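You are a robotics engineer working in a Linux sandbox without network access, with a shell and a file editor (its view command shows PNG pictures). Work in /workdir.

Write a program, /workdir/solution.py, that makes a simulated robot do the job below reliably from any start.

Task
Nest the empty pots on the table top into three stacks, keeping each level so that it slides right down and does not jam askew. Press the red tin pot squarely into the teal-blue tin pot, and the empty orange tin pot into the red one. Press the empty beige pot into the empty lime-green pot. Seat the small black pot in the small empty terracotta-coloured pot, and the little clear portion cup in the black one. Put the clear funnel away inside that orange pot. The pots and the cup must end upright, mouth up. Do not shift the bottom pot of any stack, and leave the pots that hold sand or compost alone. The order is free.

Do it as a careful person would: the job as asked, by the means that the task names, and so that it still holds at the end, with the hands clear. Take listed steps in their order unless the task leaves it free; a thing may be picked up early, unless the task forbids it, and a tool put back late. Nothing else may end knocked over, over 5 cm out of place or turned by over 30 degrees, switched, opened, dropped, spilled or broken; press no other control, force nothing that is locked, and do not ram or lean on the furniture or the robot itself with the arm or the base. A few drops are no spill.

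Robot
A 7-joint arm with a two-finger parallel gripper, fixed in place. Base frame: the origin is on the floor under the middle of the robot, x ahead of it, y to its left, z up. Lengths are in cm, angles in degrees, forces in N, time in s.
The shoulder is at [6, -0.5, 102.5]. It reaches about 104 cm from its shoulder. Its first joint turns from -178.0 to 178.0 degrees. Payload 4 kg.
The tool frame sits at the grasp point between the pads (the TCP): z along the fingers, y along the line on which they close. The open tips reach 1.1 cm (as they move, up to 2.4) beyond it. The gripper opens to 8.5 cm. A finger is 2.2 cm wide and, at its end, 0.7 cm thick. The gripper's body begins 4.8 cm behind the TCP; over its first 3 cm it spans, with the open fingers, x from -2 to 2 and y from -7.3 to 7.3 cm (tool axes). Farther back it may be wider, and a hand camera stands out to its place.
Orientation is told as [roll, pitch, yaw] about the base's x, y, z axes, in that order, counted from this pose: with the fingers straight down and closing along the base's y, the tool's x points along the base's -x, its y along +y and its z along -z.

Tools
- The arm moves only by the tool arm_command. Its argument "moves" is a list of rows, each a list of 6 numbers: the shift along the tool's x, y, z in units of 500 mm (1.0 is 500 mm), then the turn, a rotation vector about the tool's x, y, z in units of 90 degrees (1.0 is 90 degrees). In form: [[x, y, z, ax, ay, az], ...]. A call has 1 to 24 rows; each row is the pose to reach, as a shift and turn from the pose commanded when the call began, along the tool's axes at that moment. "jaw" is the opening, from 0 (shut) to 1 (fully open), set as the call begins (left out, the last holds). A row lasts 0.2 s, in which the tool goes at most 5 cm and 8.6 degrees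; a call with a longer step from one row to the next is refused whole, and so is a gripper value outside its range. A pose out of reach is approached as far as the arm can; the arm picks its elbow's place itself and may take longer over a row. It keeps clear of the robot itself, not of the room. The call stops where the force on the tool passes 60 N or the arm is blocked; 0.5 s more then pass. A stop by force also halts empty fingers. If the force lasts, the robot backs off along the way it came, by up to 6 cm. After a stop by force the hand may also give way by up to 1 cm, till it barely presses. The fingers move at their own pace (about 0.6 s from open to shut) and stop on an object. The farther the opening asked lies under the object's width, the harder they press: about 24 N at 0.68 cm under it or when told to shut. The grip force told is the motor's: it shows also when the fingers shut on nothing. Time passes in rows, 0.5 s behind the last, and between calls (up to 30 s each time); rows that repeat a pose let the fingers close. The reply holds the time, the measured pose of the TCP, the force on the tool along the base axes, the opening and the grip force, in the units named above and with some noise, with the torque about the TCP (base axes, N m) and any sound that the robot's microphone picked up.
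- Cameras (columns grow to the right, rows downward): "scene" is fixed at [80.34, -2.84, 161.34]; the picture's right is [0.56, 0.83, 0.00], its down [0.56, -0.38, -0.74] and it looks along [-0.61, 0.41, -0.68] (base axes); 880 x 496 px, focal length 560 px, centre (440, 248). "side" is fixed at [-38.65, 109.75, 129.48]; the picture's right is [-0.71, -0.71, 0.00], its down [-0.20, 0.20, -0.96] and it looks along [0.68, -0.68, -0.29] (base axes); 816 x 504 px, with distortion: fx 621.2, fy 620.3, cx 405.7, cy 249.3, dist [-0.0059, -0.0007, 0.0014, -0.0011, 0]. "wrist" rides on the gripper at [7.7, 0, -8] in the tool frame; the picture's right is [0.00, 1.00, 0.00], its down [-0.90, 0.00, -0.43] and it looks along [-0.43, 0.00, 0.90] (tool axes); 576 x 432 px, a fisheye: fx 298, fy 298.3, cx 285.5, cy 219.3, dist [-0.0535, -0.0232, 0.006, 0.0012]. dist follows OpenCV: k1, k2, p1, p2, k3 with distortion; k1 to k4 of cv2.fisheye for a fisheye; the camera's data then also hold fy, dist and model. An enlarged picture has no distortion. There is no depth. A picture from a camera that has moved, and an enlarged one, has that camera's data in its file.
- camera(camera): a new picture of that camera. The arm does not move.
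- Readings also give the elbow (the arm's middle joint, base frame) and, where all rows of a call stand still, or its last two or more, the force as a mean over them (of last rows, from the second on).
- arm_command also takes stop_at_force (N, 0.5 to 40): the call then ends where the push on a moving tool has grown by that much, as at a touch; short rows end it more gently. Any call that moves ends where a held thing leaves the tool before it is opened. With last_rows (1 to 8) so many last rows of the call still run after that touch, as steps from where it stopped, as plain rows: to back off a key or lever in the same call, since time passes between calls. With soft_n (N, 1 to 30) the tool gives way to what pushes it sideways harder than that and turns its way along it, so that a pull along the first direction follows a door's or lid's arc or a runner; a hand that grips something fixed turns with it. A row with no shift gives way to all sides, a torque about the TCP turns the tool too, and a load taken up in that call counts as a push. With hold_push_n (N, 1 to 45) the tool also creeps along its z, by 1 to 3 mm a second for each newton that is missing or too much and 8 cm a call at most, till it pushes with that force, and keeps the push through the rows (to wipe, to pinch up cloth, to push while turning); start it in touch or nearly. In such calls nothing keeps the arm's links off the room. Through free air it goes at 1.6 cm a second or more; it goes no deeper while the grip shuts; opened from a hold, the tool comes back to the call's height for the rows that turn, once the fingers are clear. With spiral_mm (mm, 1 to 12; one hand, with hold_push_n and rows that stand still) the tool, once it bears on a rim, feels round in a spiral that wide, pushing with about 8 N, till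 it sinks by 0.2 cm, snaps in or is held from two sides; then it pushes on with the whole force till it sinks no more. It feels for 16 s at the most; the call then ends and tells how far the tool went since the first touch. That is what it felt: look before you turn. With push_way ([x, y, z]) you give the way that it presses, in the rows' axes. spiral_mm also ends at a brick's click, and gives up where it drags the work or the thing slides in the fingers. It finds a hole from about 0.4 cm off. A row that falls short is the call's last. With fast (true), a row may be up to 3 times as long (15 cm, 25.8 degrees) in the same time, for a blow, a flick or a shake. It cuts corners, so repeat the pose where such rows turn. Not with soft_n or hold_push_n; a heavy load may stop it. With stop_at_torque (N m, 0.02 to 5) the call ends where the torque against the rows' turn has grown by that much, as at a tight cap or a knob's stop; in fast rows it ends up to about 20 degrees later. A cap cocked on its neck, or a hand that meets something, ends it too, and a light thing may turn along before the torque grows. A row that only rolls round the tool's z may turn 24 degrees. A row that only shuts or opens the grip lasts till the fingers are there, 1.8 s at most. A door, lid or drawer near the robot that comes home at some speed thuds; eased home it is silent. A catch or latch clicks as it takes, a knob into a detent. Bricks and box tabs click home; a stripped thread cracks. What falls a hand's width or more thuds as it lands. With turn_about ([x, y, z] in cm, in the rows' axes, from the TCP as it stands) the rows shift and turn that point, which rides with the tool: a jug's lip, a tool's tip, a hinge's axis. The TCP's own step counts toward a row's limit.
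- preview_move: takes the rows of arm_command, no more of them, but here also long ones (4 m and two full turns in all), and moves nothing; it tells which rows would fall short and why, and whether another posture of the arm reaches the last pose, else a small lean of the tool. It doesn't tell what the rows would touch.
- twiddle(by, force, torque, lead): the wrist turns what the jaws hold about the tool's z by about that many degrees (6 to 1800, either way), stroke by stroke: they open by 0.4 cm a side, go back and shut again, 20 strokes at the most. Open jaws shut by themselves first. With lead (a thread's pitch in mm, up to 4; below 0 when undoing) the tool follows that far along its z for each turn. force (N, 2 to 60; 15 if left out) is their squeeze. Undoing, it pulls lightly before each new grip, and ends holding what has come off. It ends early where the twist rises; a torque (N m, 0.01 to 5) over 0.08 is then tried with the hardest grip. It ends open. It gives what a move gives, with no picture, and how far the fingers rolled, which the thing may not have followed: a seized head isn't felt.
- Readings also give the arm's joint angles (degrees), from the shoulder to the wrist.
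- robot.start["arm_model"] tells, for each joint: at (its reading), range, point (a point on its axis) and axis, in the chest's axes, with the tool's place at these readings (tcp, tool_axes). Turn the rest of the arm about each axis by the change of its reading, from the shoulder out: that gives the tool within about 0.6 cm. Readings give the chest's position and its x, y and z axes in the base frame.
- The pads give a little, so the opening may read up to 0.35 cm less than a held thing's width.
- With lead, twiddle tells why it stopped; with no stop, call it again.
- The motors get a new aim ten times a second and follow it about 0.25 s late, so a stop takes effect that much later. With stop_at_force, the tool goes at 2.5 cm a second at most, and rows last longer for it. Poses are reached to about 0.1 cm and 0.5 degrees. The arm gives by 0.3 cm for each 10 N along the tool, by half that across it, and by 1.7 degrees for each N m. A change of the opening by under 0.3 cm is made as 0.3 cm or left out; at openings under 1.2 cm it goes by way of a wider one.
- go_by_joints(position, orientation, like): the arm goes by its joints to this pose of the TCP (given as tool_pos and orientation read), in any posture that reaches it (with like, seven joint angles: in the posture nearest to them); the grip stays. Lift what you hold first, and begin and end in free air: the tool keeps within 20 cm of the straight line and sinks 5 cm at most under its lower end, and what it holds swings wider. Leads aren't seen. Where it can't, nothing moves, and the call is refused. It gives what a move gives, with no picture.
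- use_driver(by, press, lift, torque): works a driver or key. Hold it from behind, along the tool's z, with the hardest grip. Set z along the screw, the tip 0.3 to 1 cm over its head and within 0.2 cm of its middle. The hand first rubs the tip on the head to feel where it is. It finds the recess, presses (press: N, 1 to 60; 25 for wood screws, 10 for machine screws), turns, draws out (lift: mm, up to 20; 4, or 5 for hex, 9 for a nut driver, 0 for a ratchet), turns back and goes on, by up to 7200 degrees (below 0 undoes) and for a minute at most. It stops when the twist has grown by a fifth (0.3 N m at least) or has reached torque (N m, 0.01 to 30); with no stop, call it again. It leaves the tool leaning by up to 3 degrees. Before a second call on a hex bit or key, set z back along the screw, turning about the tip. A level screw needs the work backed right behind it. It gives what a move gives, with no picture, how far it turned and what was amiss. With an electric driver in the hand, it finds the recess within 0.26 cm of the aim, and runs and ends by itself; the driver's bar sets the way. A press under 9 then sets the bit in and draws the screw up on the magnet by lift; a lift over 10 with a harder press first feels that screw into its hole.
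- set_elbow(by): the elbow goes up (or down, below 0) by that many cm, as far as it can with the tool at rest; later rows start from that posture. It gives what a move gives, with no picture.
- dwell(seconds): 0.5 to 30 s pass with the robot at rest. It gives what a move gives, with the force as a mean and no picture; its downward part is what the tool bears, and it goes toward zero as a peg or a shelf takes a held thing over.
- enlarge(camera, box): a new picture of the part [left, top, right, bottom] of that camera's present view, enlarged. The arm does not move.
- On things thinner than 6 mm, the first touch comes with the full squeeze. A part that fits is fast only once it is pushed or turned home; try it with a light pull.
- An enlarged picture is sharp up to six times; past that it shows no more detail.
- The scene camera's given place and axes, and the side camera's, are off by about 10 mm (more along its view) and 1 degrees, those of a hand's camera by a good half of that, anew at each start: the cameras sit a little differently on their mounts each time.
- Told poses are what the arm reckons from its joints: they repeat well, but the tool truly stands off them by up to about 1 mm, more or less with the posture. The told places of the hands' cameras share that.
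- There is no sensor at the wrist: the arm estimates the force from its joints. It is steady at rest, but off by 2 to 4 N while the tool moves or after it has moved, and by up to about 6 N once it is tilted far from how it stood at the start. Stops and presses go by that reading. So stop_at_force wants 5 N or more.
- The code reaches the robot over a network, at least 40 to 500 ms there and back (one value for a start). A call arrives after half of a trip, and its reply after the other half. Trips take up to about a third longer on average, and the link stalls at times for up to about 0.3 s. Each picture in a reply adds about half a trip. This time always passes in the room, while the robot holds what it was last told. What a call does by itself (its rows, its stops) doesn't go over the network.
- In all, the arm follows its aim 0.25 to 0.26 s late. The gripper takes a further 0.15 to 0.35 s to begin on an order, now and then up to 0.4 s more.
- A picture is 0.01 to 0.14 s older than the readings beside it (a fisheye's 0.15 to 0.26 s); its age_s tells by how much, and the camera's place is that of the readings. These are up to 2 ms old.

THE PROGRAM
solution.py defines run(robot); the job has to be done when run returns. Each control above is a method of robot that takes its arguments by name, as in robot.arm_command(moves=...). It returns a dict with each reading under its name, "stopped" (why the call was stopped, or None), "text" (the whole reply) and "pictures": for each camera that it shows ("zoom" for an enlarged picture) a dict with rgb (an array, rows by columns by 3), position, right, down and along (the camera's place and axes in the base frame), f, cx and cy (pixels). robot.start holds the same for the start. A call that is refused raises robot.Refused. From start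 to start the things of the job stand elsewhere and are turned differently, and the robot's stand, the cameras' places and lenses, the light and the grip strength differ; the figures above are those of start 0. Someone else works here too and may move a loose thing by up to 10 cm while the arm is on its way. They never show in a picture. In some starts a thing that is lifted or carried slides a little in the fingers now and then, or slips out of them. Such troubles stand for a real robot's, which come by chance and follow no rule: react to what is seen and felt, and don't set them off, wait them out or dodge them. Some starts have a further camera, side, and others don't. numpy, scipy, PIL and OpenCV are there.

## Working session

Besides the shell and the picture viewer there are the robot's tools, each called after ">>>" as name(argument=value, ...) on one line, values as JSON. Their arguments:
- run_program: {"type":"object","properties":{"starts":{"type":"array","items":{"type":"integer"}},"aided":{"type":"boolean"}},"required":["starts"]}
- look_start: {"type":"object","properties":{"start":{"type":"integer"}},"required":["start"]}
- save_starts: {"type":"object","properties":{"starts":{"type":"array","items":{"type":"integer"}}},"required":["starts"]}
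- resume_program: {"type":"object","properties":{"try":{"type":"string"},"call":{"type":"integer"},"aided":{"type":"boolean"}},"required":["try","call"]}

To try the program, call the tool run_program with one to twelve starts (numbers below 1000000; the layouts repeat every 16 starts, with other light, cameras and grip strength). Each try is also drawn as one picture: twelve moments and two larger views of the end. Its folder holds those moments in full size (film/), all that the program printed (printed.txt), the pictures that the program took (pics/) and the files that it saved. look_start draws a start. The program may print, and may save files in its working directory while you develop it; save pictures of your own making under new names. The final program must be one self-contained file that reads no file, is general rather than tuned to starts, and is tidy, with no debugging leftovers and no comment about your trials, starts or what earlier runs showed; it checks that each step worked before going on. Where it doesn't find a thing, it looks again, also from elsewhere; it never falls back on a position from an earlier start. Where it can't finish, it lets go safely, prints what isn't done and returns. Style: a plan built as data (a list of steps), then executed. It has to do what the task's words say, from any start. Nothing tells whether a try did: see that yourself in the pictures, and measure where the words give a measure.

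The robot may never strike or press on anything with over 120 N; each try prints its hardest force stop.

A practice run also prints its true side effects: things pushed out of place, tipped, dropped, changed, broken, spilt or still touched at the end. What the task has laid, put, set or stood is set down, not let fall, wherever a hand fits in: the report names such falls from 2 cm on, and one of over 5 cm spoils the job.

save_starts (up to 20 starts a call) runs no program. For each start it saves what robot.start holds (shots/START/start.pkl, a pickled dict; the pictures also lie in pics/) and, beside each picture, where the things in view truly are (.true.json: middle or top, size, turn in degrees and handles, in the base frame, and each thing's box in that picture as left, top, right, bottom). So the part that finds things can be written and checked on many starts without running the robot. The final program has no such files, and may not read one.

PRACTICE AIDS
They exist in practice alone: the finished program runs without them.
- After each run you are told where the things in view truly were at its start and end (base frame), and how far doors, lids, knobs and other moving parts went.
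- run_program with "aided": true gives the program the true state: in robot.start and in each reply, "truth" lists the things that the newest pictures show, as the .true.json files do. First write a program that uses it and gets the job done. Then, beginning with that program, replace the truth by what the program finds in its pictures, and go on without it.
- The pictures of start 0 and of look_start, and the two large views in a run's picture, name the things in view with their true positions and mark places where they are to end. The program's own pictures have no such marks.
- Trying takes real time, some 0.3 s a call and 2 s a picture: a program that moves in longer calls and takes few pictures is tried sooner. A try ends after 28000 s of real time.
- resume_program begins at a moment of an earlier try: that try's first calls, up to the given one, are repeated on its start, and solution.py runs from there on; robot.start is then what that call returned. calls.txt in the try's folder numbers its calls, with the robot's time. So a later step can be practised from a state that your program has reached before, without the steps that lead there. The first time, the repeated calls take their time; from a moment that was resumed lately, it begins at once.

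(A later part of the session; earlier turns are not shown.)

View /workdir/v/sc0.png

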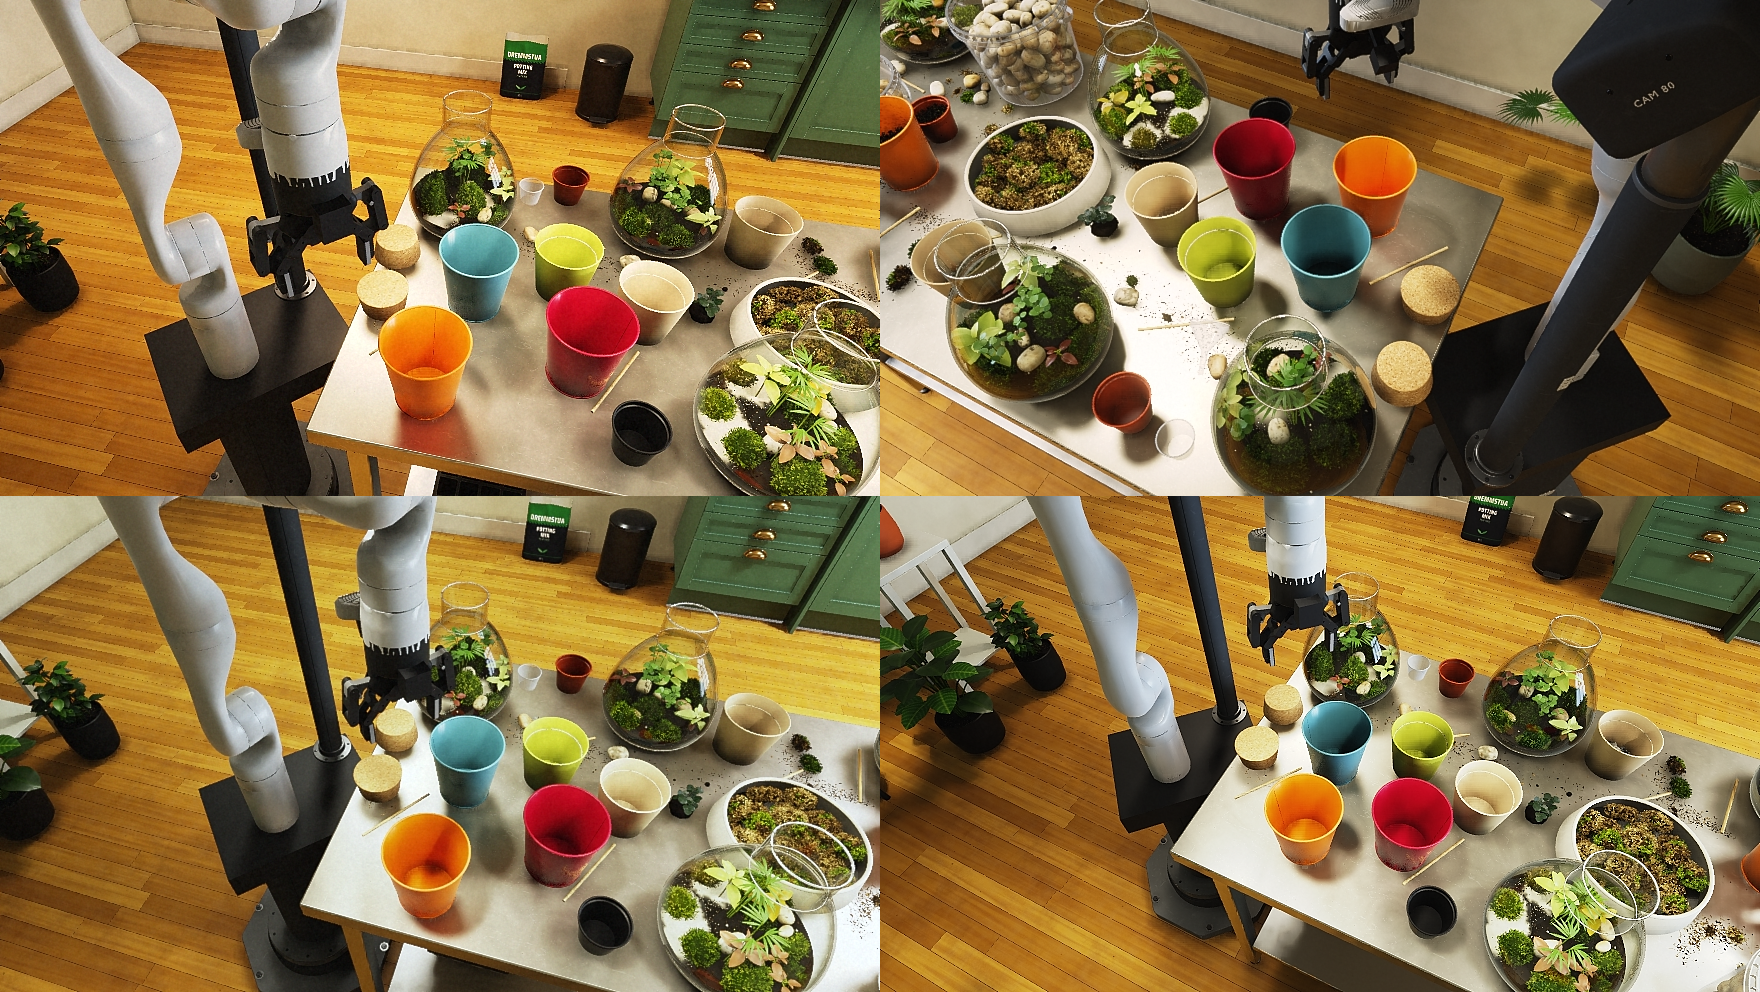

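View /workdir/v/sc1.png

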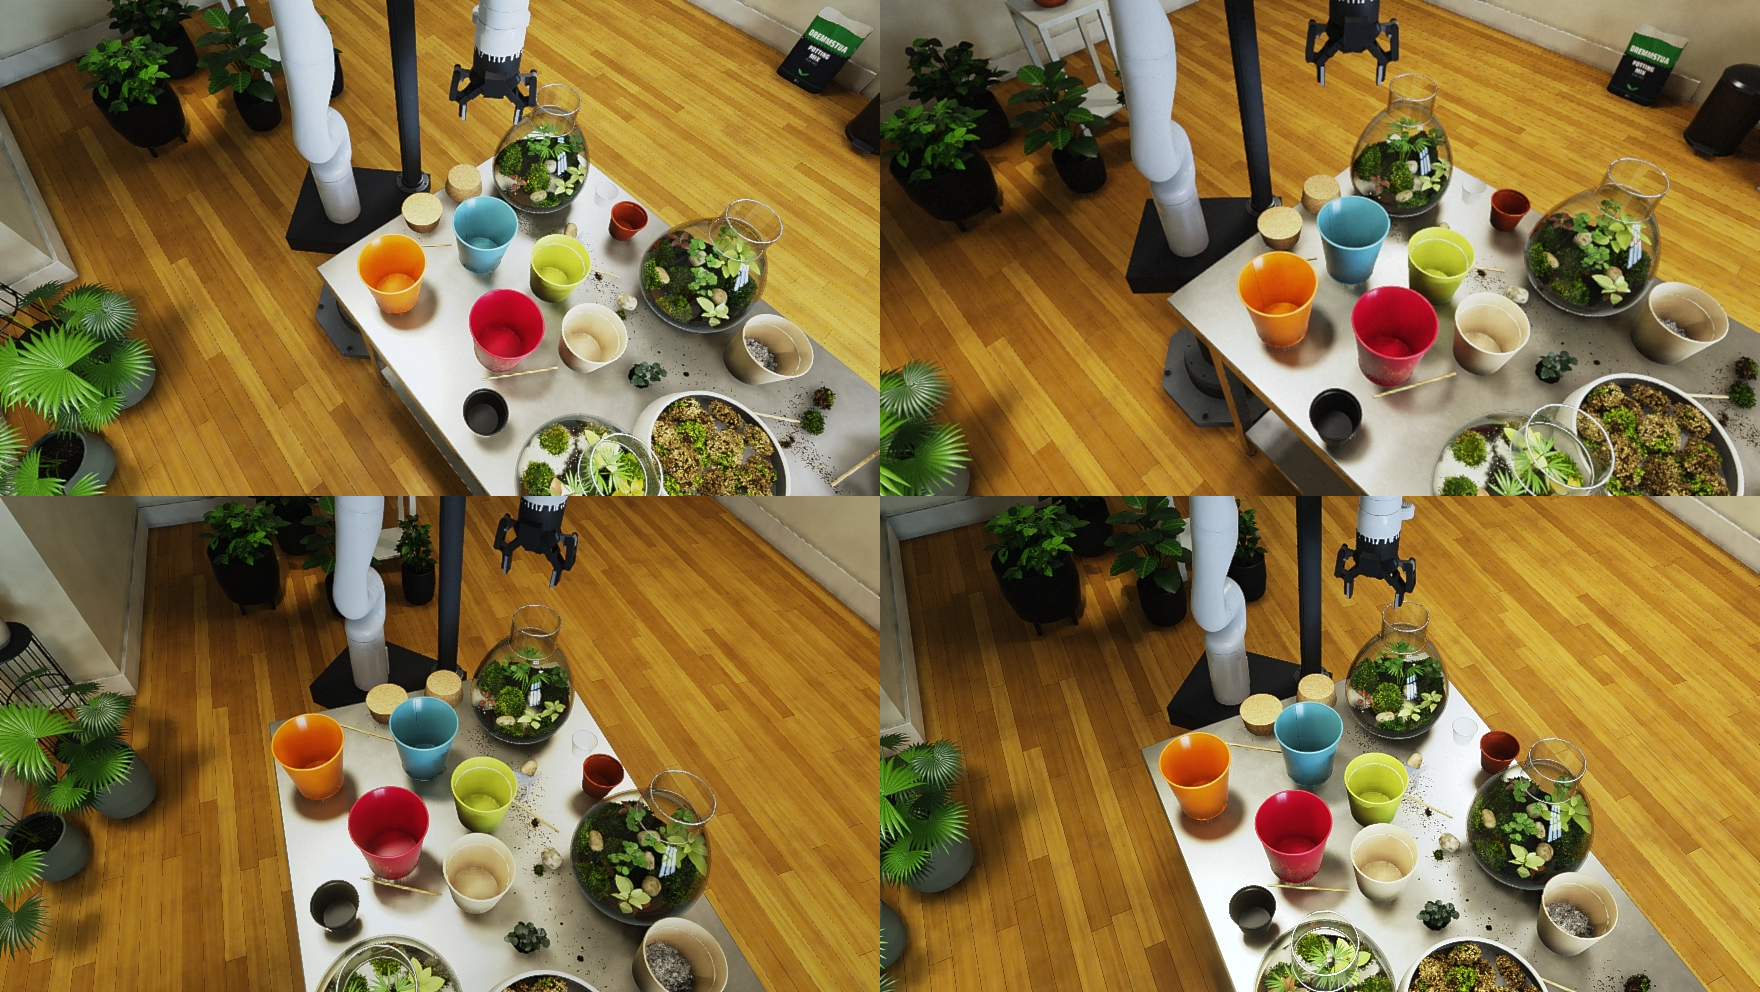

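View /workdir/v/sc2.png

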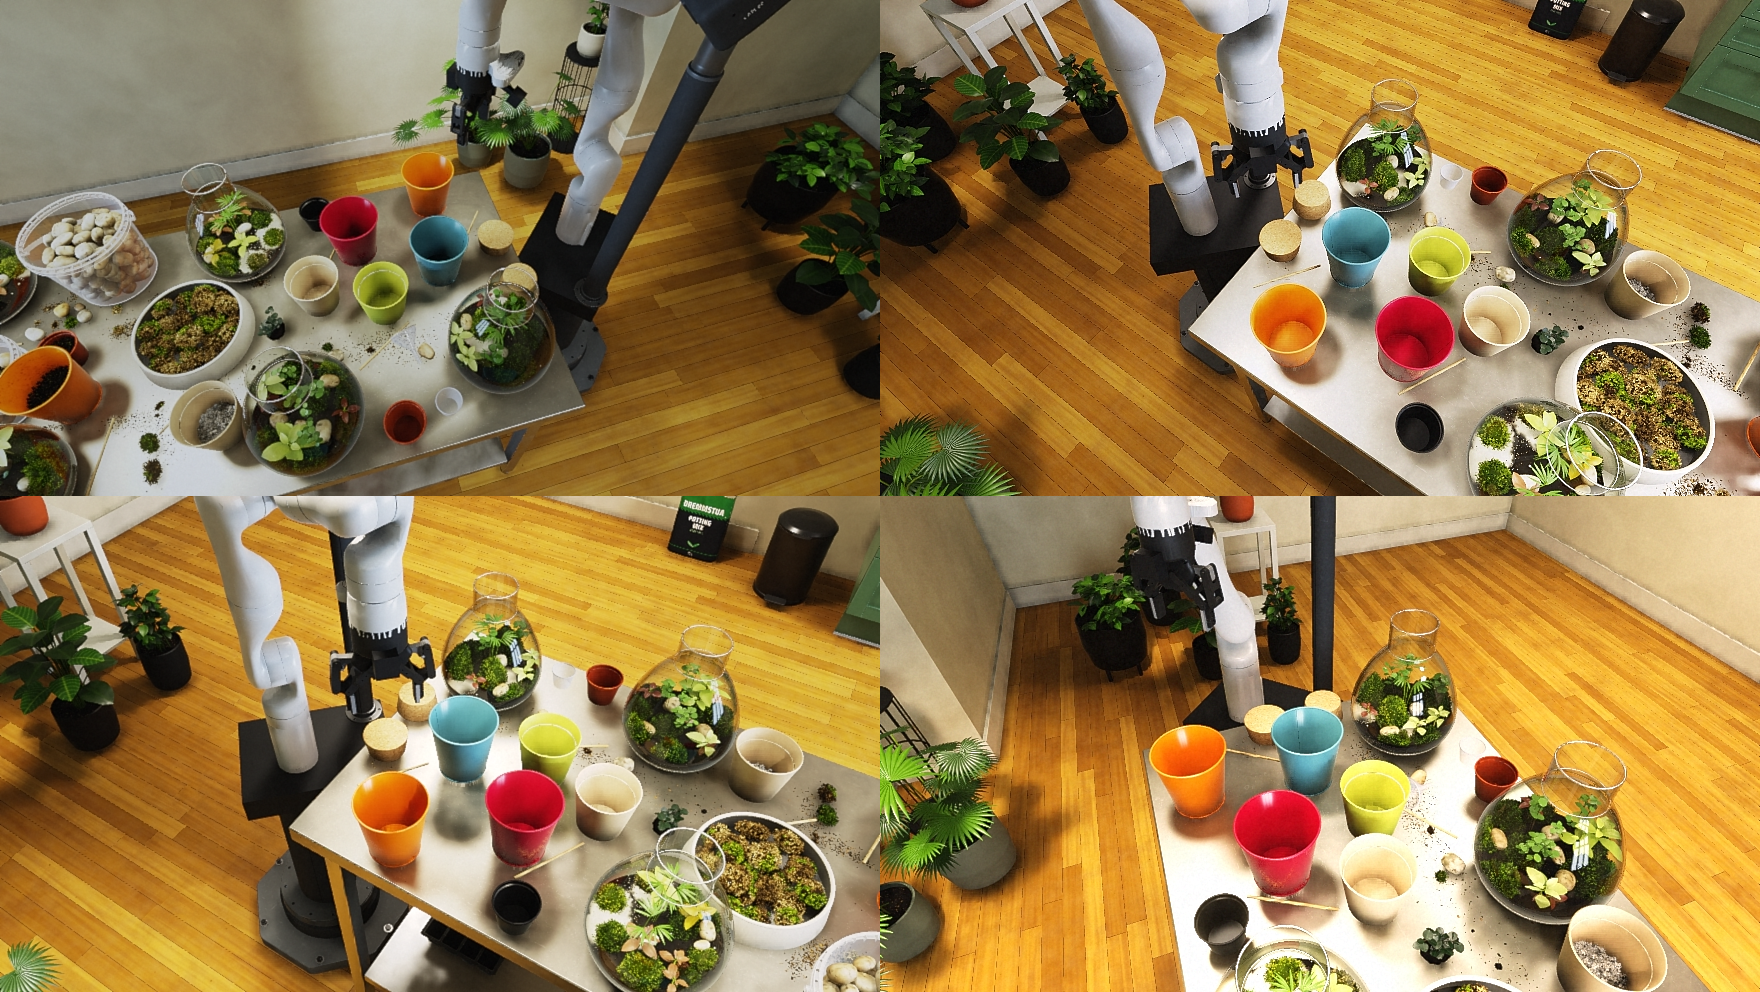

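View /workdir/v/sc3.png

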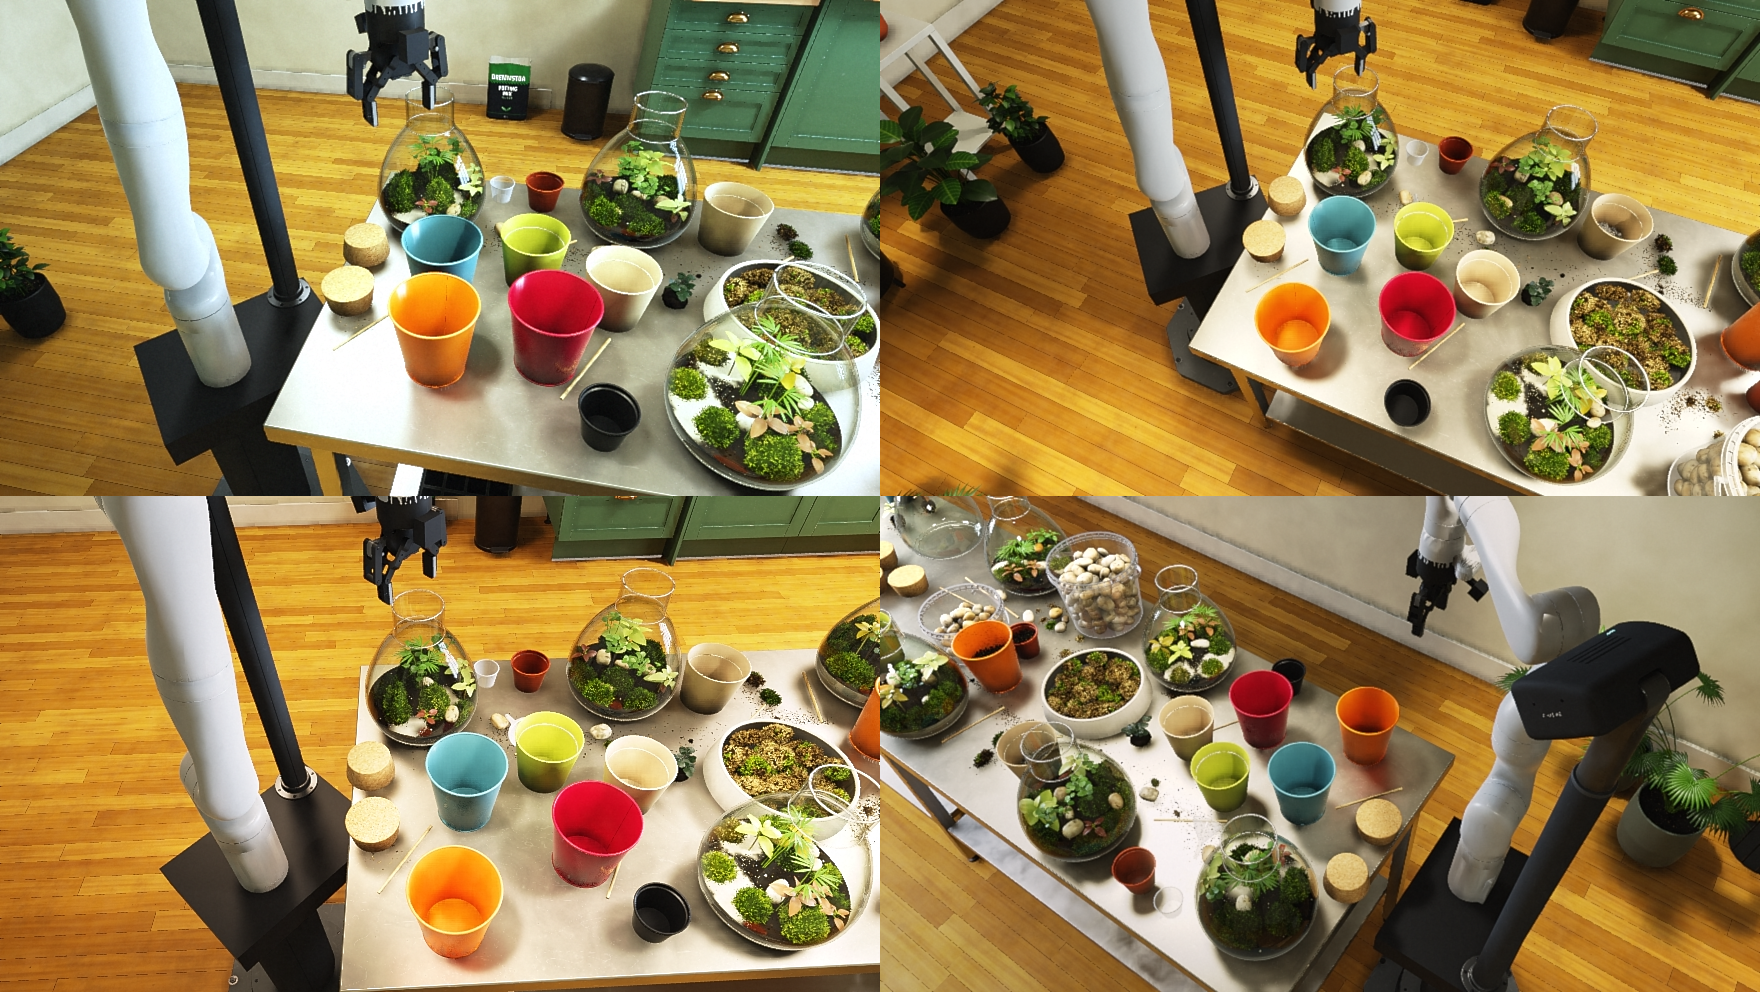

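```bash
cd /workdir; mkdir -p dev; cat > dev/base.py <<'E'
import math, time, pickle
import numpy as np
import cv2
from scipy.spatial.transform import Rotation as Rot
R0=np.diag([-1.,1.,-1.])
def rpy(r,p,y): return Rot.from_euler('xyz',[r,p,y],degrees=True).as_matrix()@R0
def rv(v): return Rot.from_rotvec(v).as_matrix()
def pose_R(yaw,lean_az=0,lean=0):
    # lean: tool z tips toward azimuth lean_az
    a=math.radians(lean_az); ax=np.array([math.sin(a),-math.cos(a),0])
    return rv(ax*math.radians(lean))@rpy(0,0,yaw)
class Arm:
    def __init__(s,robot):
        s.r=robot; s.last=robot.start; s.sync(); s.n=0
    def meas(s):
        return np.array(s.last['tool_pos'],float), rpy(*s.last['orientation'])
    def sync(s): s.p,s.R=s.meas()
    def rows(s,way,step,turn):
        out=[];p,R=s.p,s.R
        for q,Q in way:
            w=Rot.from_matrix(R.T@Q).as_rotvec()
            n=max(1,math.ceil(np.linalg.norm(q-p)/step),math.ceil(math.degrees(np.linalg.norm(w))/turn))
            for i in range(1,n+1): out.append((p+(q-p)*i/n,R@rv(w*i/n)))
            p,R=q,Q
        return out
    def send(s,poses,**kw):
        rows=[list(s.R.T@(q-s.p)/50)+list(Rot.from_matrix(s.R.T@Q).as_rotvec()/(math.pi/2)) for q,Q in poses]
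        t=time.time()
        s.last=s.r.arm_command(moves=[[float(x) for x in r] for r in rows],**kw)
        s.dt=time.time()-t
        if s.last['stopped']: print('STOPPED',s.last['stopped']); s.sync()
        else: s.p,s.R=poses[-1]
        return s.last
    def go(s,p,R=None,step=4.,turn=8.,**kw):
        p=np.array(p,float); R=s.R if R is None else R
        poses=s.rows([(p,R)],step,turn)
        while poses:
            n=min(24,int(170/turn))
            s.send(poses[:n],**kw); poses=poses[n:]
            if s.last['stopped']: break
        return s.last
    def jaw(s,w,n=3): return s.send([(s.p,s.R)]*n,jaw=float(w/8.5))
    def show(s,tag=''):
        l=s.last
        print(tag,'t',l['time'],'pos',l['tool_pos'],'cmd',np.round(s.p,2),'ori',l['orientation'],'F',l['contact_force'],'M',l['moment'],'w',l['gripper_width'],l['finger_force'],'j',l['joint angles'])
    def az(s,p): return math.degrees(math.atan2(p[1],p[0]-6))
    def yaw(s): 
        x=-s.R[:,0]; return math.degrees(math.atan2(x[1],x[0]))
    def turn_to(s,p,yaw,lean_az=0,lean=0):
        # go with yaw the way joint 7 allows
        p=np.array(p,float)
        y0=s.yaw(); a0=s.az(s.p); a1=s.az(p)
        r0=(y0-a0)%360; r1=(yaw-a1)%360
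        d=(r1+a1)-(r0+a0)
        n=max(1,math.ceil(abs(d)/100)); p0=s.p.copy()
        for i in range(1,n+1):
            s.go(p0+(p-p0)*i/n,pose_R(y0+d*i/n,lean_az,lean*i/n))
def things(rep,name): return [t for t in rep['truth'] if t['name']==name] if isinstance(rep['truth'],list) else [t for t in rep['truth']['things'] if t['name']==name]
E
cat > dev/e1.py <<'E'
def run(robot):
    a=Arm(robot)
    print(robot.start.keys()); print(str(robot.start['truth'])[:600])
    a.go([36,20,125]); print(a.last['text'],a.dt,a.last.keys(),list(a.last['pictures']))
    a.turn_to([36,36,125],-45); a.show()
    t=time.time(); r=robot.camera(camera='wrist'); print(r['text'],r.keys(),time.time()-t)
    a.turn_to([24,50,120],-25); a.show()
    r=robot.camera(camera='wrist')
    t=time.time(); r=robot.enlarge(camera='wrist',box=[300,100,500,300]); print(r['text'],time.time()-t,{k:(v.shape if k=='rgb' else v) for k,v in r['pictures']['zoom'].items()})
    for box in ([240,330,400,500],[270,260,480,370],[370,210,520,360]):
        r=robot.enlarge(camera='side',box=box); print(r['text'],{k:(v.shape if k=='rgb' else v) for k,v in r['pictures']['zoom'].items()})
    r=robot.enlarge(camera='scene',box=[360,270,650,430])
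    print(robot.preview_move(moves=[[0,0.6,0,0,0,0]])['text'])
E
cat dev/base.py dev/e1.py > solution.py
```

```text
(no output)
```

>>> run_program(starts=[0], aided=true)

```text
start 0: the program ran to its end; ended at 9 s after 11 calls; force stops 0; side effects: none; picture: runs/002_start0/film.png
truly, at the start (base frame, cm): tin plant pot middle [47.5, 45.4, 91.7], turned -25.0 degrees; tin plant pot middle [26.2, 40.3, 91.6], turned 135.0 degrees; tin plant pot middle [37.5, 22.7, 91.6], turned 44.0 degrees; fibre plant pot middle [46.4, 61.7, 90.3], turned 135.0 degrees; fibre plant pot middle [31.8, 55.9, 90.5], turned 135.0 degrees; spare nursery pot middle [61.5, 43.1, 88.1], turned 135.0 degrees; spare nursery pot middle [11.6, 76.2, 88.1], turned -43.0 degrees; portion cup middle [7.8, 68.6, 87.1], turned 135.0 degrees; funnel middle [20.9, 61.8, 86.6], turned 100.0 degrees; planting stick middle [25.3, 26.2, 85.2], turned 99.0 degrees; cork stopper middle [17.8, 26.2, 87.2], turned -175.0 degrees
truly, at the end (base frame, cm): tin plant pot middle [47.5, 45.4, 91.7], turned -25.0 degrees; tin plant pot middle [26.2, 40.3, 91.6], turned 135.0 degrees; tin plant pot middle [37.5, 22.7, 91.6], turned 44.0 degrees; fibre plant pot middle [46.4, 61.7, 90.3], turned 135.0 degrees; fibre plant pot middle [31.8, 55.9, 90.5], turned 135.0 degrees; spare nursery pot middle [61.5, 43.1, 88.1], turned 135.0 degrees; spare nursery pot middle [11.6, 76.2, 88.1], turned -43.0 degrees; portion cup middle [7.8, 68.6, 87.1], turned 135.0 degrees; funnel middle [20.9, 61.8, 86.6], turned 100.0 degrees; pebble middle [12.5, 52.3, 90.9], turned -57.0 degrees; terrarium middle [4.3, 52.5, 98.5], turned 135.0 degrees; pebble middle [3.3, 55.1, 91.0],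 turned -176.0 degrees; pebble middle [17.7, 60.7, 85.9], turned 173.0 degrees; cork stopper middle [7.3, 35.0, 87.2], turned 135.0 degrees; planting stick middle [26.8, 63.8, 85.2], turned 78.0 degrees; cork stopper middle [17.8, 26.2, 87.2], turned -175.0 degrees

tool_pos: [35.98, 19.98, 125.0]
orientation: [-0.1, -0.1, 0.0]
contact_force: [3.0, -1.1, -1.2]
moment: [0.18, 0.25, -0.25]
gripper_width: 8.53
finger_force: 0.1
joint angles: [14.5, 11.1, -26.7, 57.4, 5.5, 112.6, 141.4]
elbow: [13.72, 1.4, 143.8]
joints allow a turn about the tool's z of: [320.0, -40.0]
chest position: [-0.0, -0.02, 102.5]
chest axes: [[1.0, 0.0, 0.0], [0.0, 1.0, 0.0], [0.0, 0.0, 1.0]] 0.6731059551239014 dict_keys(['stopped', 'text', 'time', 'tool_pos', 'orientation', 'contact_force', 'moment', 'gripper_width', 'finger_force', 'joint angles', 'elbow', "joints allow a turn about the tool's z of", 'chest position', 'chest axes', 'truth', 'pictures']) []
 t 4.0 pos [35.97, 33.87, 125.18] cmd [ 36.  36. 125.] ori [1.5, 0.0, -39.6] F [2.9, 0.3, 0.5] M [0.15, 0.46, -0.02] w 8.53 0.2 j [44.3, 24.0, -9.3, 37.5, 4.3, 117.2, 89.7]
taken dict_keys(['stopped', 'text', 'taken', 'truth', 'pictures']) 1.413454294204712
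 t 6.5 pos [22.75, 46.85, 120.22] cmd [ 24.  50. 120.] ori [1.3, -0.4, -19.7] F [0.3, -0.6, -0.9] M [0.16, 0.06, -0.21] w 8.53 0.0 j [64.1, 28.9, -15.6, 39.9, 8.6, 110.6, 85.6]
1.97 times; it has an f, cx and cy of its own 1.1788718700408936 {'position': array([ 15.4 ,  49.34, 128.13]), 'right': array([0.3363, 0.9415, 0.0227]), 'down': array([ 0.8433, -0.3117,  0.4379]), 'along': array([ 0.4194, -0.1281, -0.8988]), 'f': 586.8, 'cx': -28.9, 'cy': 348.9, 'age_s': 0.236, 'rgb': (576, 576, 3)}
2.96 times; it has an f, cx and cy of its own {'position': array([-38.65, 109.75, 129.48]), 'right': array([-0.7074, -0.7068,  0.    ]), 'down': array([-0.2045,  0.2047, -0.9572]), 'along': array([ 0.6765, -0.6772, -0.2893]), 'f': 1838.5, 'cx': 661.3, 'cy': -238.9, 'age_s': 0.105, 'rgb': (504, 816, 3)}
3.89 times; it has an f, cx and cy of its own {'position': array([-38.65, 109.75, 129.48]), 'right': array([-0.7074, -0.7068,  0.    ]), 'down': array([-0.2045,  0.2047, -0.9572]), 'along': array([ 0.6765, -0.6772, -0.2893]), 'f': 2414.1, 'cx': 527.0, 'cy': -3.8, 'age_s': 0.095, 'rgb': (504, 816, 3)}
3.35 times; it has an f, cx and cy of its own {'position': array([-38.65, 109.75, 129.48]), 'right': array([-0.7074, -0.7068,  0.    ]), 'down': array([-0.2045,  0.2047, -0.9572]), 'along': array([ 0.6765, -0.6772, -0.2893]), 'f': 2082.7, 'cx': 275.9, 'cy': 132.0, 'age_s': 0.065, 'rgb': (504, 816, 3)}
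would fall short: row 1 (row 1: joint 6 at its end (1 is at the shoulder); short by 25.8 cm and 0.0 degrees; no clear posture reaches the last pose from here)
```

```bash
cd /workdir; ls runs/002_start0 runs/002_start0/pics; cat runs/002_start0/calls.txt | cut -c1-200; head -c 900 runs/002_start0/printed.txt; python3 -c "
import cv2,numpy as np,glob
fs=sorted(glob.glob('runs/002_start0/pics/*zoom*.png'))
ims=[cv2.imread(f) for f in fs[1:]]
cv2.imwrite('v/a.png',np.vstack([np.hstack(ims[:2]),np.hstack(ims[2:])]))
fs=sorted(glob.glob('runs/002_start0/pics/*wrist*.png'))[-2:]+fs[:1]
ims=[cv2.imread(f) for f in fs]
ims=[cv2.copyMakeBorder(i,0,576-i.shape[0],0,0,0) for i in ims]
cv2.imwrite('v/b.png',np.hstack(ims))
"
```

```text
runs/002_start0:
calls.txt
film
film.png
pics
printed.txt
solution.py

runs/002_start0/pics:
000_scene.json
000_scene.png
000_side.json
000_side.png
000_wrist.json
000_wrist.png
003_wrist.json
003_wrist.png
006_wrist.json
006_wrist.png
007_zoom.json
007_zoom.png
008_zoom.json
008_zoom.png
009_zoom.json
009_zoom.png
010_zoom.json
010_zoom.png
011_zoom.json
011_zoom.png
1 1.3 s arm_command
2 4.0 s arm_command
3 4.3 s camera
4 6.5 s arm_command
5 6.8 s camera
6 7.3 s enlarge
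7 7.7 s enlarge
8 8.0 s enlarge
9 8.4 s enlarge
10 8.9 s enlarge
11 9.3 s preview_move
dict_keys(['stopped', 'text', 'time', 'tool_pos', 'orientation', 'contact_force', 'moment', 'gripper_width', 'finger_force', 'joint angles', 'elbow', 'chest position', 'chest axes', 'truth', 'pictures', 'arm_model'])
[{'name': 'tin plant pot', 'centre': [47.5, 45.4, 91.7], 'size': [13.0, 12.7, 13.4], 'yaw': -25.0, 'tilt': 0, 'foot_top_z': [85.0, 98.4]}, {'name': 'tin plant pot', 'centre': [26.2, 40.3, 91.6], 'size': [12.9, 12.6, 13.2], 'yaw': 135.0, 'tilt': 0, 'foot_top_z': [85.0, 98.2]}, {'name': 'tin plant pot', 'centre': [37.5, 22.7, 91.6], 'size': [12.9, 12.6, 13.2], 'yaw': 44.0, 'tilt': 0, 'foot_top_z': [85.0, 98.2]}, {'name': 'fibre plant pot', 'centre': [46.4, 61.7, 90.3], 'size': [11.8, 11.5, 10.6], 'yaw': 135.0, 'tilt': 0, 'foot_top_z': [85.0, 95.6]}, {'name': 'fibre plant pot', 'centre': [31.8, 5
time: 1.3
tool_pos: [35.98, 19.98, 125.0]
orientation: [-0.1, -0.1, 0.0]
contact_fTraceback (most recent call last):
  File "<string>", line 5, in <module>
    cv2.imwrite('v/a.png',np.vstack([np.hstack(ims[:2]),np.hstack(ims[2:])]))
                                                        ~~~~~~~~~^^^^^^^^^
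    return _nx.concatenate(arrs, 1, dtype=dtype, casting=casting)
           ~~~~~~~~~~~~~~~^^^^^^^^^^^^^^^^^^^^^^^^^^^^^^^^^^^^^^^
ValueError: all the input array dimensions except for the concatenation axis must match exactly, but along dimension 0, the array at index 0 has size 504 and the array at index 1 has size 496
```

View /workdir/v/a.png

```text
The path /workdir/v/a.png does not exist. Please provide a valid path.
```

View /workdir/v/b.png

```text
The path /workdir/v/b.png does not exist. Please provide a valid path.
```

```bash
cd /workdir; cat > mont.py <<'E'
#!/usr/bin/env python3
"""mont.py out cols scale files..."""
import sys,cv2,numpy as np,os
def mont(out,ims,cols,scale=1.0,labels=None):
    h=max(i.shape[0] for i in ims); w=max(i.shape[1] for i in ims)
    ims=[cv2.copyMakeBorder(i,0,h-i.shape[0],0,w-i.shape[1],0) for i in ims]
    if scale!=1: ims=[cv2.resize(i,None,fx=scale,fy=scale,interpolation=cv2.INTER_AREA if scale<1 else cv2.INTER_CUBIC) for i in ims]
    if labels:
        for i,l in zip(ims,labels):
            cv2.putText(i,l,(3,13),0,0.45,(0,0,0),3); cv2.putText(i,l,(3,13),0,0.45,(255,255,255),1)
    while len(ims)%cols: ims.append(np.zeros_like(ims[0]))
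    cv2.imwrite(out,np.vstack([np.hstack(ims[k:k+cols]) for k in range(0,len(ims),cols)]))
if __name__=='__main__':
    fs=sys.argv[4:]
    mont(sys.argv[1],[cv2.imread(f) for f in fs],int(sys.argv[2]),float(sys.argv[3]),[os.path.basename(f)[:-4] for f in fs])
E
P=runs/002_start0/pics; python3 mont.py v/a.png 2 1 $P/008_zoom.png $P/009_zoom.png $P/010_zoom.png $P/011_zoom.png; python3 mont.py v/b.png 3 1 $P/003_wrist.png $P/006_wrist.png $P/007_zoom.png
```

```text
(no output)
```

View /workdir/v/a.png

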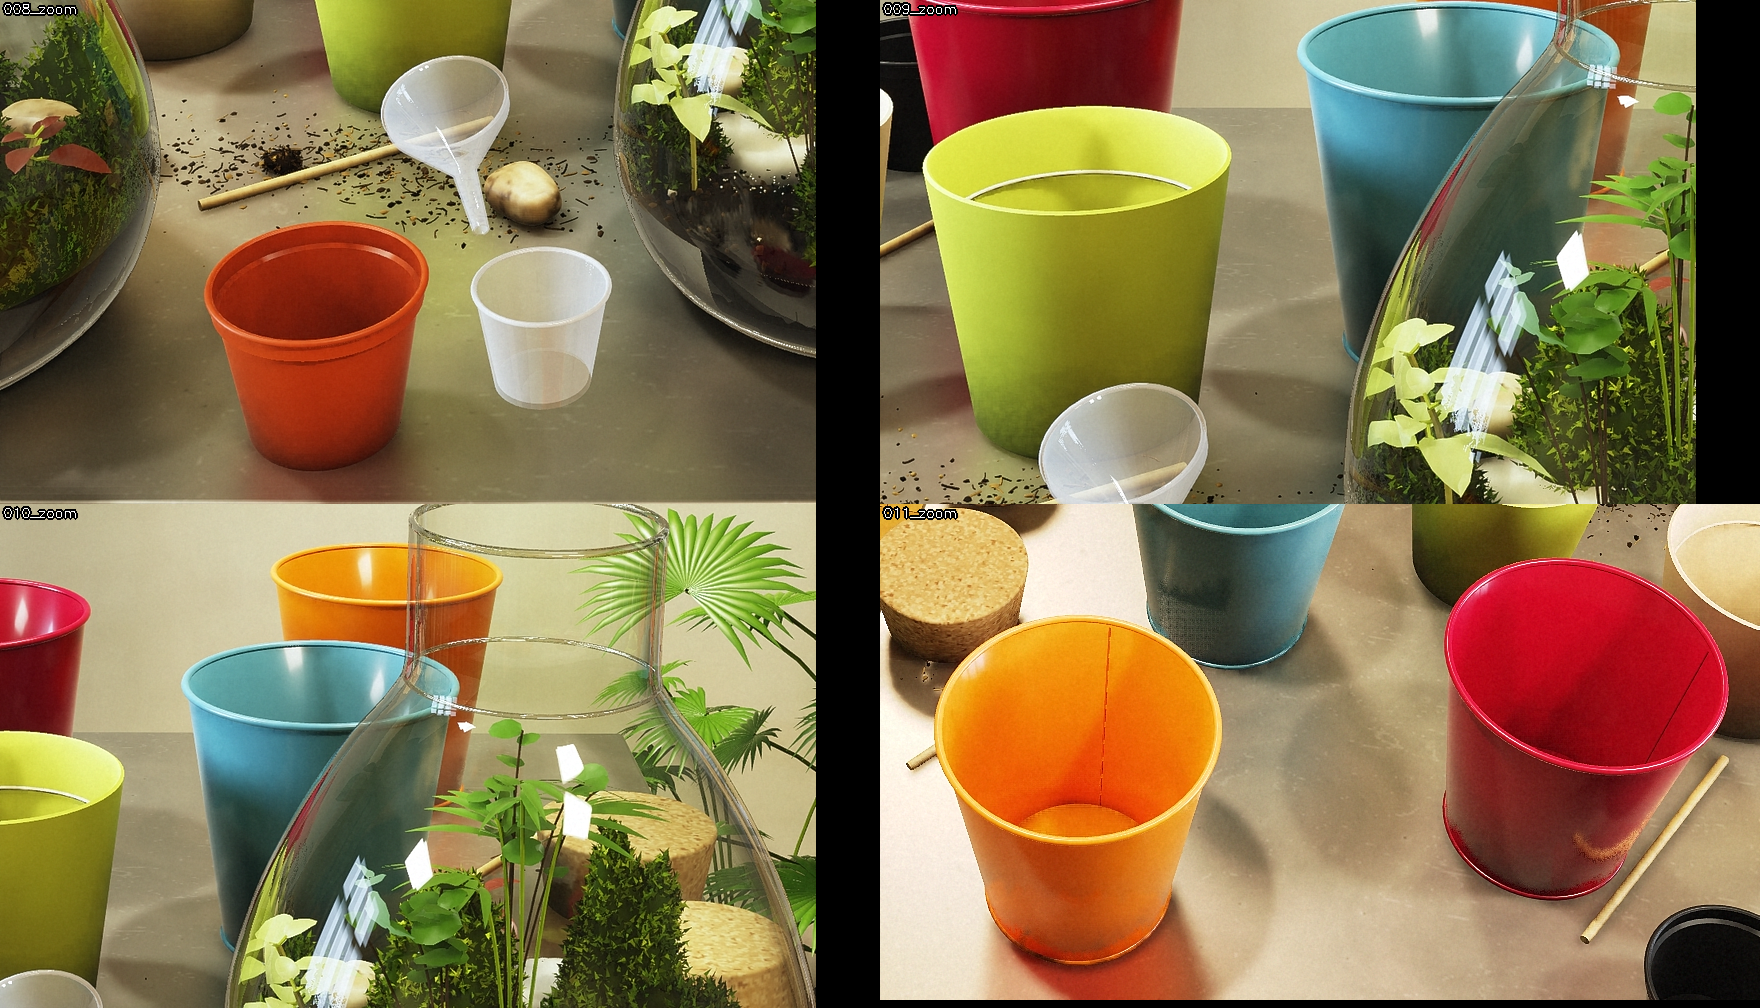

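View /workdir/v/b.png

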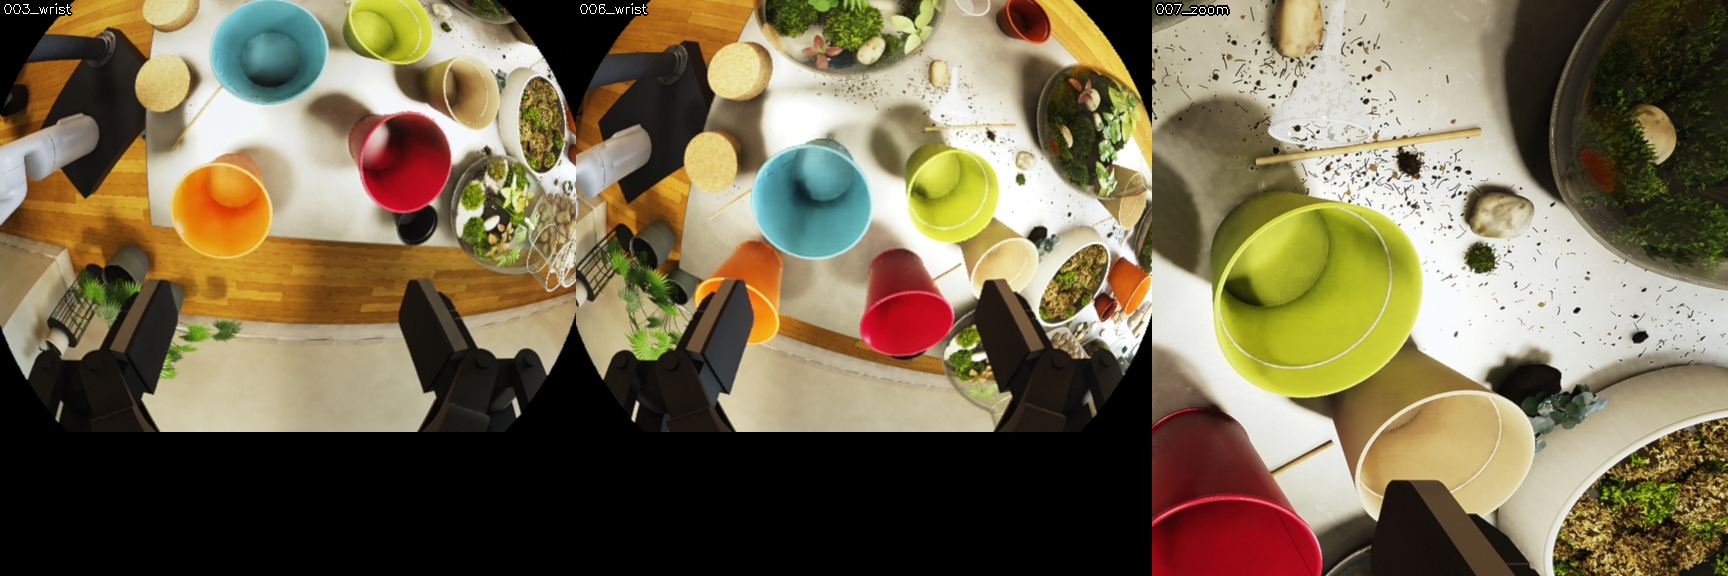

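```bash
cd /workdir; cat > dev/cam.py <<'E'
import json,cv2,numpy as np
from scipy.spatial.transform import Rotation as Rot
class Cam:
    def __init__(s,d):
        s.d=d; s.p=np.array(d['position'],float); R=np.array([d['right'],d['down'],d['along']],float).T
        u,_,vt=np.linalg.svd(R); s.R=u@vt
        s.f=np.array([d['f'],d.get('fy',d['f'])]); s.c=np.array([d['cx'],d['cy']]); s.model=d.get('model'); s.k=d.get('dist'); s.rgb=d.get('rgb')
    def proj(s,P):
        q=(np.asarray(P,float)-s.p)@s.R
        if s.model=='fisheye':
            r=np.hypot(q[...,0],q[...,1]); t=np.arctan2(r,q[...,2]); k=s.k
            td=t*(1+k[0]*t**2+k[1]*t**4+k[2]*t**6+k[3]*t**8)
            return q[...,:2]*(td/np.maximum(r,1e-9))[...,None]*s.f+s.c
        x=q[...,:2]/q[...,2:]
        if s.model=='radial':
            k=s.k; r2=(x**2).sum(-1); a,b=x[...,0],x[...,1]; g=1+k[0]*r2+k[1]*r2**2+k[4]*r2**3
            x=np.stack([a*g+2*k[2]*a*b+k[3]*(r2+2*a*a),b*g+k[2]*(r2+2*b*b)+2*k[3]*a*b],-1)
        return x*s.f+s.c
    def ray(s,uv):
        x=(np.asarray(uv,float)-s.c)/s.f
        if s.model=='fisheye':
            td=np.hypot(x[...,0],x[...,1]); t=td.copy(); k=s.k
            for _ in range(12): t=td/(1+k[0]*t**2+k[1]*t**4+k[2]*t**6+k[3]*t**8)
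            d=np.concatenate([x*(np.sin(t)/np.maximum(td,1e-9))[...,None],np.cos(t)[...,None]],-1)
        else:
            d=np.concatenate([x,np.ones(x.shape[:-1]+(1,))],-1); d/=np.linalg.norm(d,axis=-1,keepdims=True)
        return d@s.R.T
def load(path):
    d=json.load(open(path+'.json')); d['rgb']=cv2.imread(path+'.png')[...,::-1].copy(); return Cam(d)
E
cat > /tmp/m.py <<'E'
import sys; sys.path.insert(0,'dev')
from cam import *
from scipy.optimize import least_squares
P='runs/002_start0/pics/'
# hand-read silhouette points: (image, true xy, list of left/right pairs)
def width(c,xy,l,r):
    a,b=c.ray(np.array([l,r],float)); m=(a+b); m/=np.linalg.norm(m)
    D=np.linalg.norm(np.array(xy)-c.p[:2]); t=D/np.linalg.norm(m[:2])
    return np.linalg.norm(a-b)*t, (c.p+m*t)[2]
c=load(P+'008_zoom')
print('terra rim',width(c,(11.6,76.2),(204,294),(429,268)),'base',width(c,(11.6,76.2),(246,437),(401,420)), 'under',width(c,(11.6,76.2),(218,335),(421,315)))
print('cup rim',width(c,(7.8,68.6),(471,288),(611,285)),'base',width(c,(7.8,68.6),(496,382),(591,380)),'under',width(c,(7.8,68.6),(477,305),(606,303)))
c=load(P+'009_zoom')
print('lime rim',width(c,(31.8,55.9),(42,163),(351,153)),'base',width(c,(31.8,55.9),(94,415),(319,400)))
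c=load(P+'011_zoom')
print('orange rim',width(c,(37.5,22.7),(54,229),(342,229)),'base',width(c,(37.5,22.7),(105,397),(290,397)))
E
python3 /tmp/m.py
python3 - <<'E'
import pickle,numpy as np
from scipy.spatial.transform import Rotation as Rot
for s in (0,4,15):
    st=pickle.load(open(f'/workdir/shots/{s}/start.pkl','rb')); print(st['arm_model']['at'],st['arm_model']['range'], st['pictures']['wrist']['f'],st['pictures']['wrist']['dist'],st['pictures']['wrist']['rgb'].shape)
for s in range(16):
    st=pickle.load(open(f'/workdir/shots/{s}/start.pkl','rb')); w=st['pictures']['wrist']
    R=Rot.from_euler('xyz',st['orientation'],degrees=True).as_matrix()@np.diag([-1,1,-1.])
    print(s,(R.T@(w['position']-st['tool_pos'])).round(2),(R.T@w['along']).round(3),(R.T@w['right']).round(3),w['f'],w['cx'],w['cy'],w['rgb'].shape,st['joint angles'])
E
```

```text
terra rim (np.float64(8.121963695156115), np.float64(91.68495807737659)) base (np.float64(5.748480983593862), np.float64(85.34315357207066)) under (np.float64(7.382780432952714), np.float64(89.82282665105193))
cup rim (np.float64(5.373302130809816), np.float64(89.65006050012921)) base (np.float64(3.710983222425754), np.float64(85.41838525754716)) under (np.float64(4.9673892901720045), np.float64(88.87722502188318))
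lime rim (np.float64(11.845734492637645), np.float64(96.406768056463)) base (np.float64(8.928491757666965), np.float64(85.75936219694226))
orange rim (np.float64(13.557627582351857), np.float64(96.98663955053362)) base (np.float64(9.778158622393628), np.float64(82.68339044254317))
[0.76, 1.57, -19.32, 81.59, 0.53, 96.89, 160.04] [[-175.0, 175.0], [-126.0, 126.0], [-175.0, 175.0], [2.0, 145.0], [-175.0, 175.0], [-117.0, 117.0], [-175.0, 175.0]] 298.0 [-0.0535 -0.0232  0.006   0.0012] (432, 576, 3)
[79.09, 6.59, -0.14, 75.92, -0.01, 97.42, 100.89] [[-175.0, 175.0], [-126.0, 126.0], [-175.0, 175.0], [2.0, 145.0], [-175.0, 175.0], [-117.0, 117.0], [-175.0, 175.0]] 298.0 [-0.0535 -0.0232  0.006   0.0012] (432, 576, 3)
[-1.79, 2.21, 35.84, 74.61, -1.29, 103.64, -142.68] [[-175.0, 175.0], [-126.0, 126.0], [-175.0, 175.0], [2.0, 145.0], [-175.0, 175.0], [-117.0, 117.0], [-175.0, 175.0]] 298.0 [-0.0535 -0.0232  0.006   0.0012] (432, 576, 3)
0 [ 7.68  0.04 -8.  ] [-0.432  0.001  0.902] [ 0.002  1.    -0.   ] 298.0 285.5 219.3 (432, 576, 3) [0.8, 1.6, -19.3, 81.6, 0.5, 96.9, 160.0]
1 [ 7.64 -0.01 -8.02] [-0.432 -0.001  0.902] [0.    1.    0.001] 298.0 285.5 219.3 (432, 576, 3) [38.0, 11.6, -1.4, 69.9, 0.3, 98.4, 140.7]
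2 [ 7.72  0.04 -8.01] [-0.429  0.001  0.904] [ 0.     1.    -0.001] 298.0 285.5 219.3 (432, 576, 3) [22.3, 2.1, -11.5, 81.0, 0.4, 96.9, 146.4]
3 [ 7.69  0.07 -7.99] [-0.43   0.     0.903] [0.001 1.    0.   ] 298.0 285.5 219.3 (432, 576, 3) [57.0, 3.8, 6.7, 73.3, -0.5, 102.8, 129.5]
4 [ 7.63 -0.   -8.02] [-0.43  -0.     0.903] [0. 1. 0.] 298.0 285.5 219.3 (432, 576, 3) [79.1, 6.6, -0.1, 75.9, 0.0, 97.4, 100.9]
5 [ 7.68 -0.07 -7.99] [-0.431 -0.001  0.902] [-0.001  1.     0.   ] 298.0 285.5 219.3 (432, 576, 3) [82.5, 7.7, 0.3, 69.2, 0.0, 103.0, 97.8]
6 [ 7.72  0.08 -8.  ] [-0.429 -0.     0.903] [0. 1. 0.] 298.0 285.5 219.3 (432, 576, 3) [95.6, 8.9, 0.9, 73.2, -0.1, 97.8, 85.3]
7 [ 7.76 -0.02 -8.  ] [-0.431 -0.001  0.902] [-0.002  1.    -0.   ] 298.0 285.5 219.3 (432, 576, 3) [82.8, 6.9, 1.2, 75.5, -0.1, 97.5, 98.4]
8 [ 7.75 -0.05 -7.99] [-0.431 -0.     0.902] [0. 1. 0.] 298.0 285.5 219.3 (432, 576, 3) [46.3, 3.6, 0.4, 72.8, 0.0, 103.6, 134.0]
9 [ 7.75 -0.02 -8.03] [-0.43   0.     0.903] [ 0.001  1.    -0.   ] 298.0 285.5 219.3 (432, 576, 3) [21.5, 2.1, -11.5, 81.1, 0.4, 96.9, 147.0]
10 [ 7.63 -0.02 -7.98] [-0.429  0.001  0.903] [ 0.001  1.    -0.   ] 298.0 285.5 219.3 (432, 576, 3) [7.6, 15.8, -26.3, 56.9, 7.4, 108.7, 149.3]
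11 [ 7.71 -0.02 -7.97] [-0.43  -0.     0.903] [-0.  1.  0.] 298.0 285.5 219.3 (432, 576, 3) [127.0, -19.6, 77.0, 77.0, 19.9, 106.3, 135.1]
12 [ 7.66 -0.02 -8.03] [-0.43  -0.     0.903] [-0.  1. -0.] 298.0 285.5 219.3 (432, 576, 3) [71.4, 6.0, 1.7, 71.4, -0.2, 102.6, 110.1]
13 [ 7.65  0.03 -8.  ] [-0.431  0.001  0.902] [-0.001  1.    -0.002] 298.0 285.5 219.3 (432, 576, 3) [82.9, 7.0, 1.1, 75.5, -0.1, 97.5, 98.3]
14 [ 7.73  0.03 -8.01] [-0.432  0.     0.902] [0. 1. 0.] 298.0 285.5 219.3 (432, 576, 3) [81.3, 7.7, 2.2, 67.0, -0.3, 105.3, 100.9]
15 [ 7.76 -0.01 -8.02] [-0.431  0.001  0.902] [-0.     1.    -0.002] 298.0 285.5 219.3 (432, 576, 3) [-1.8, 2.2, 35.8, 74.6, -1.3, 103.6, -142.7]
```

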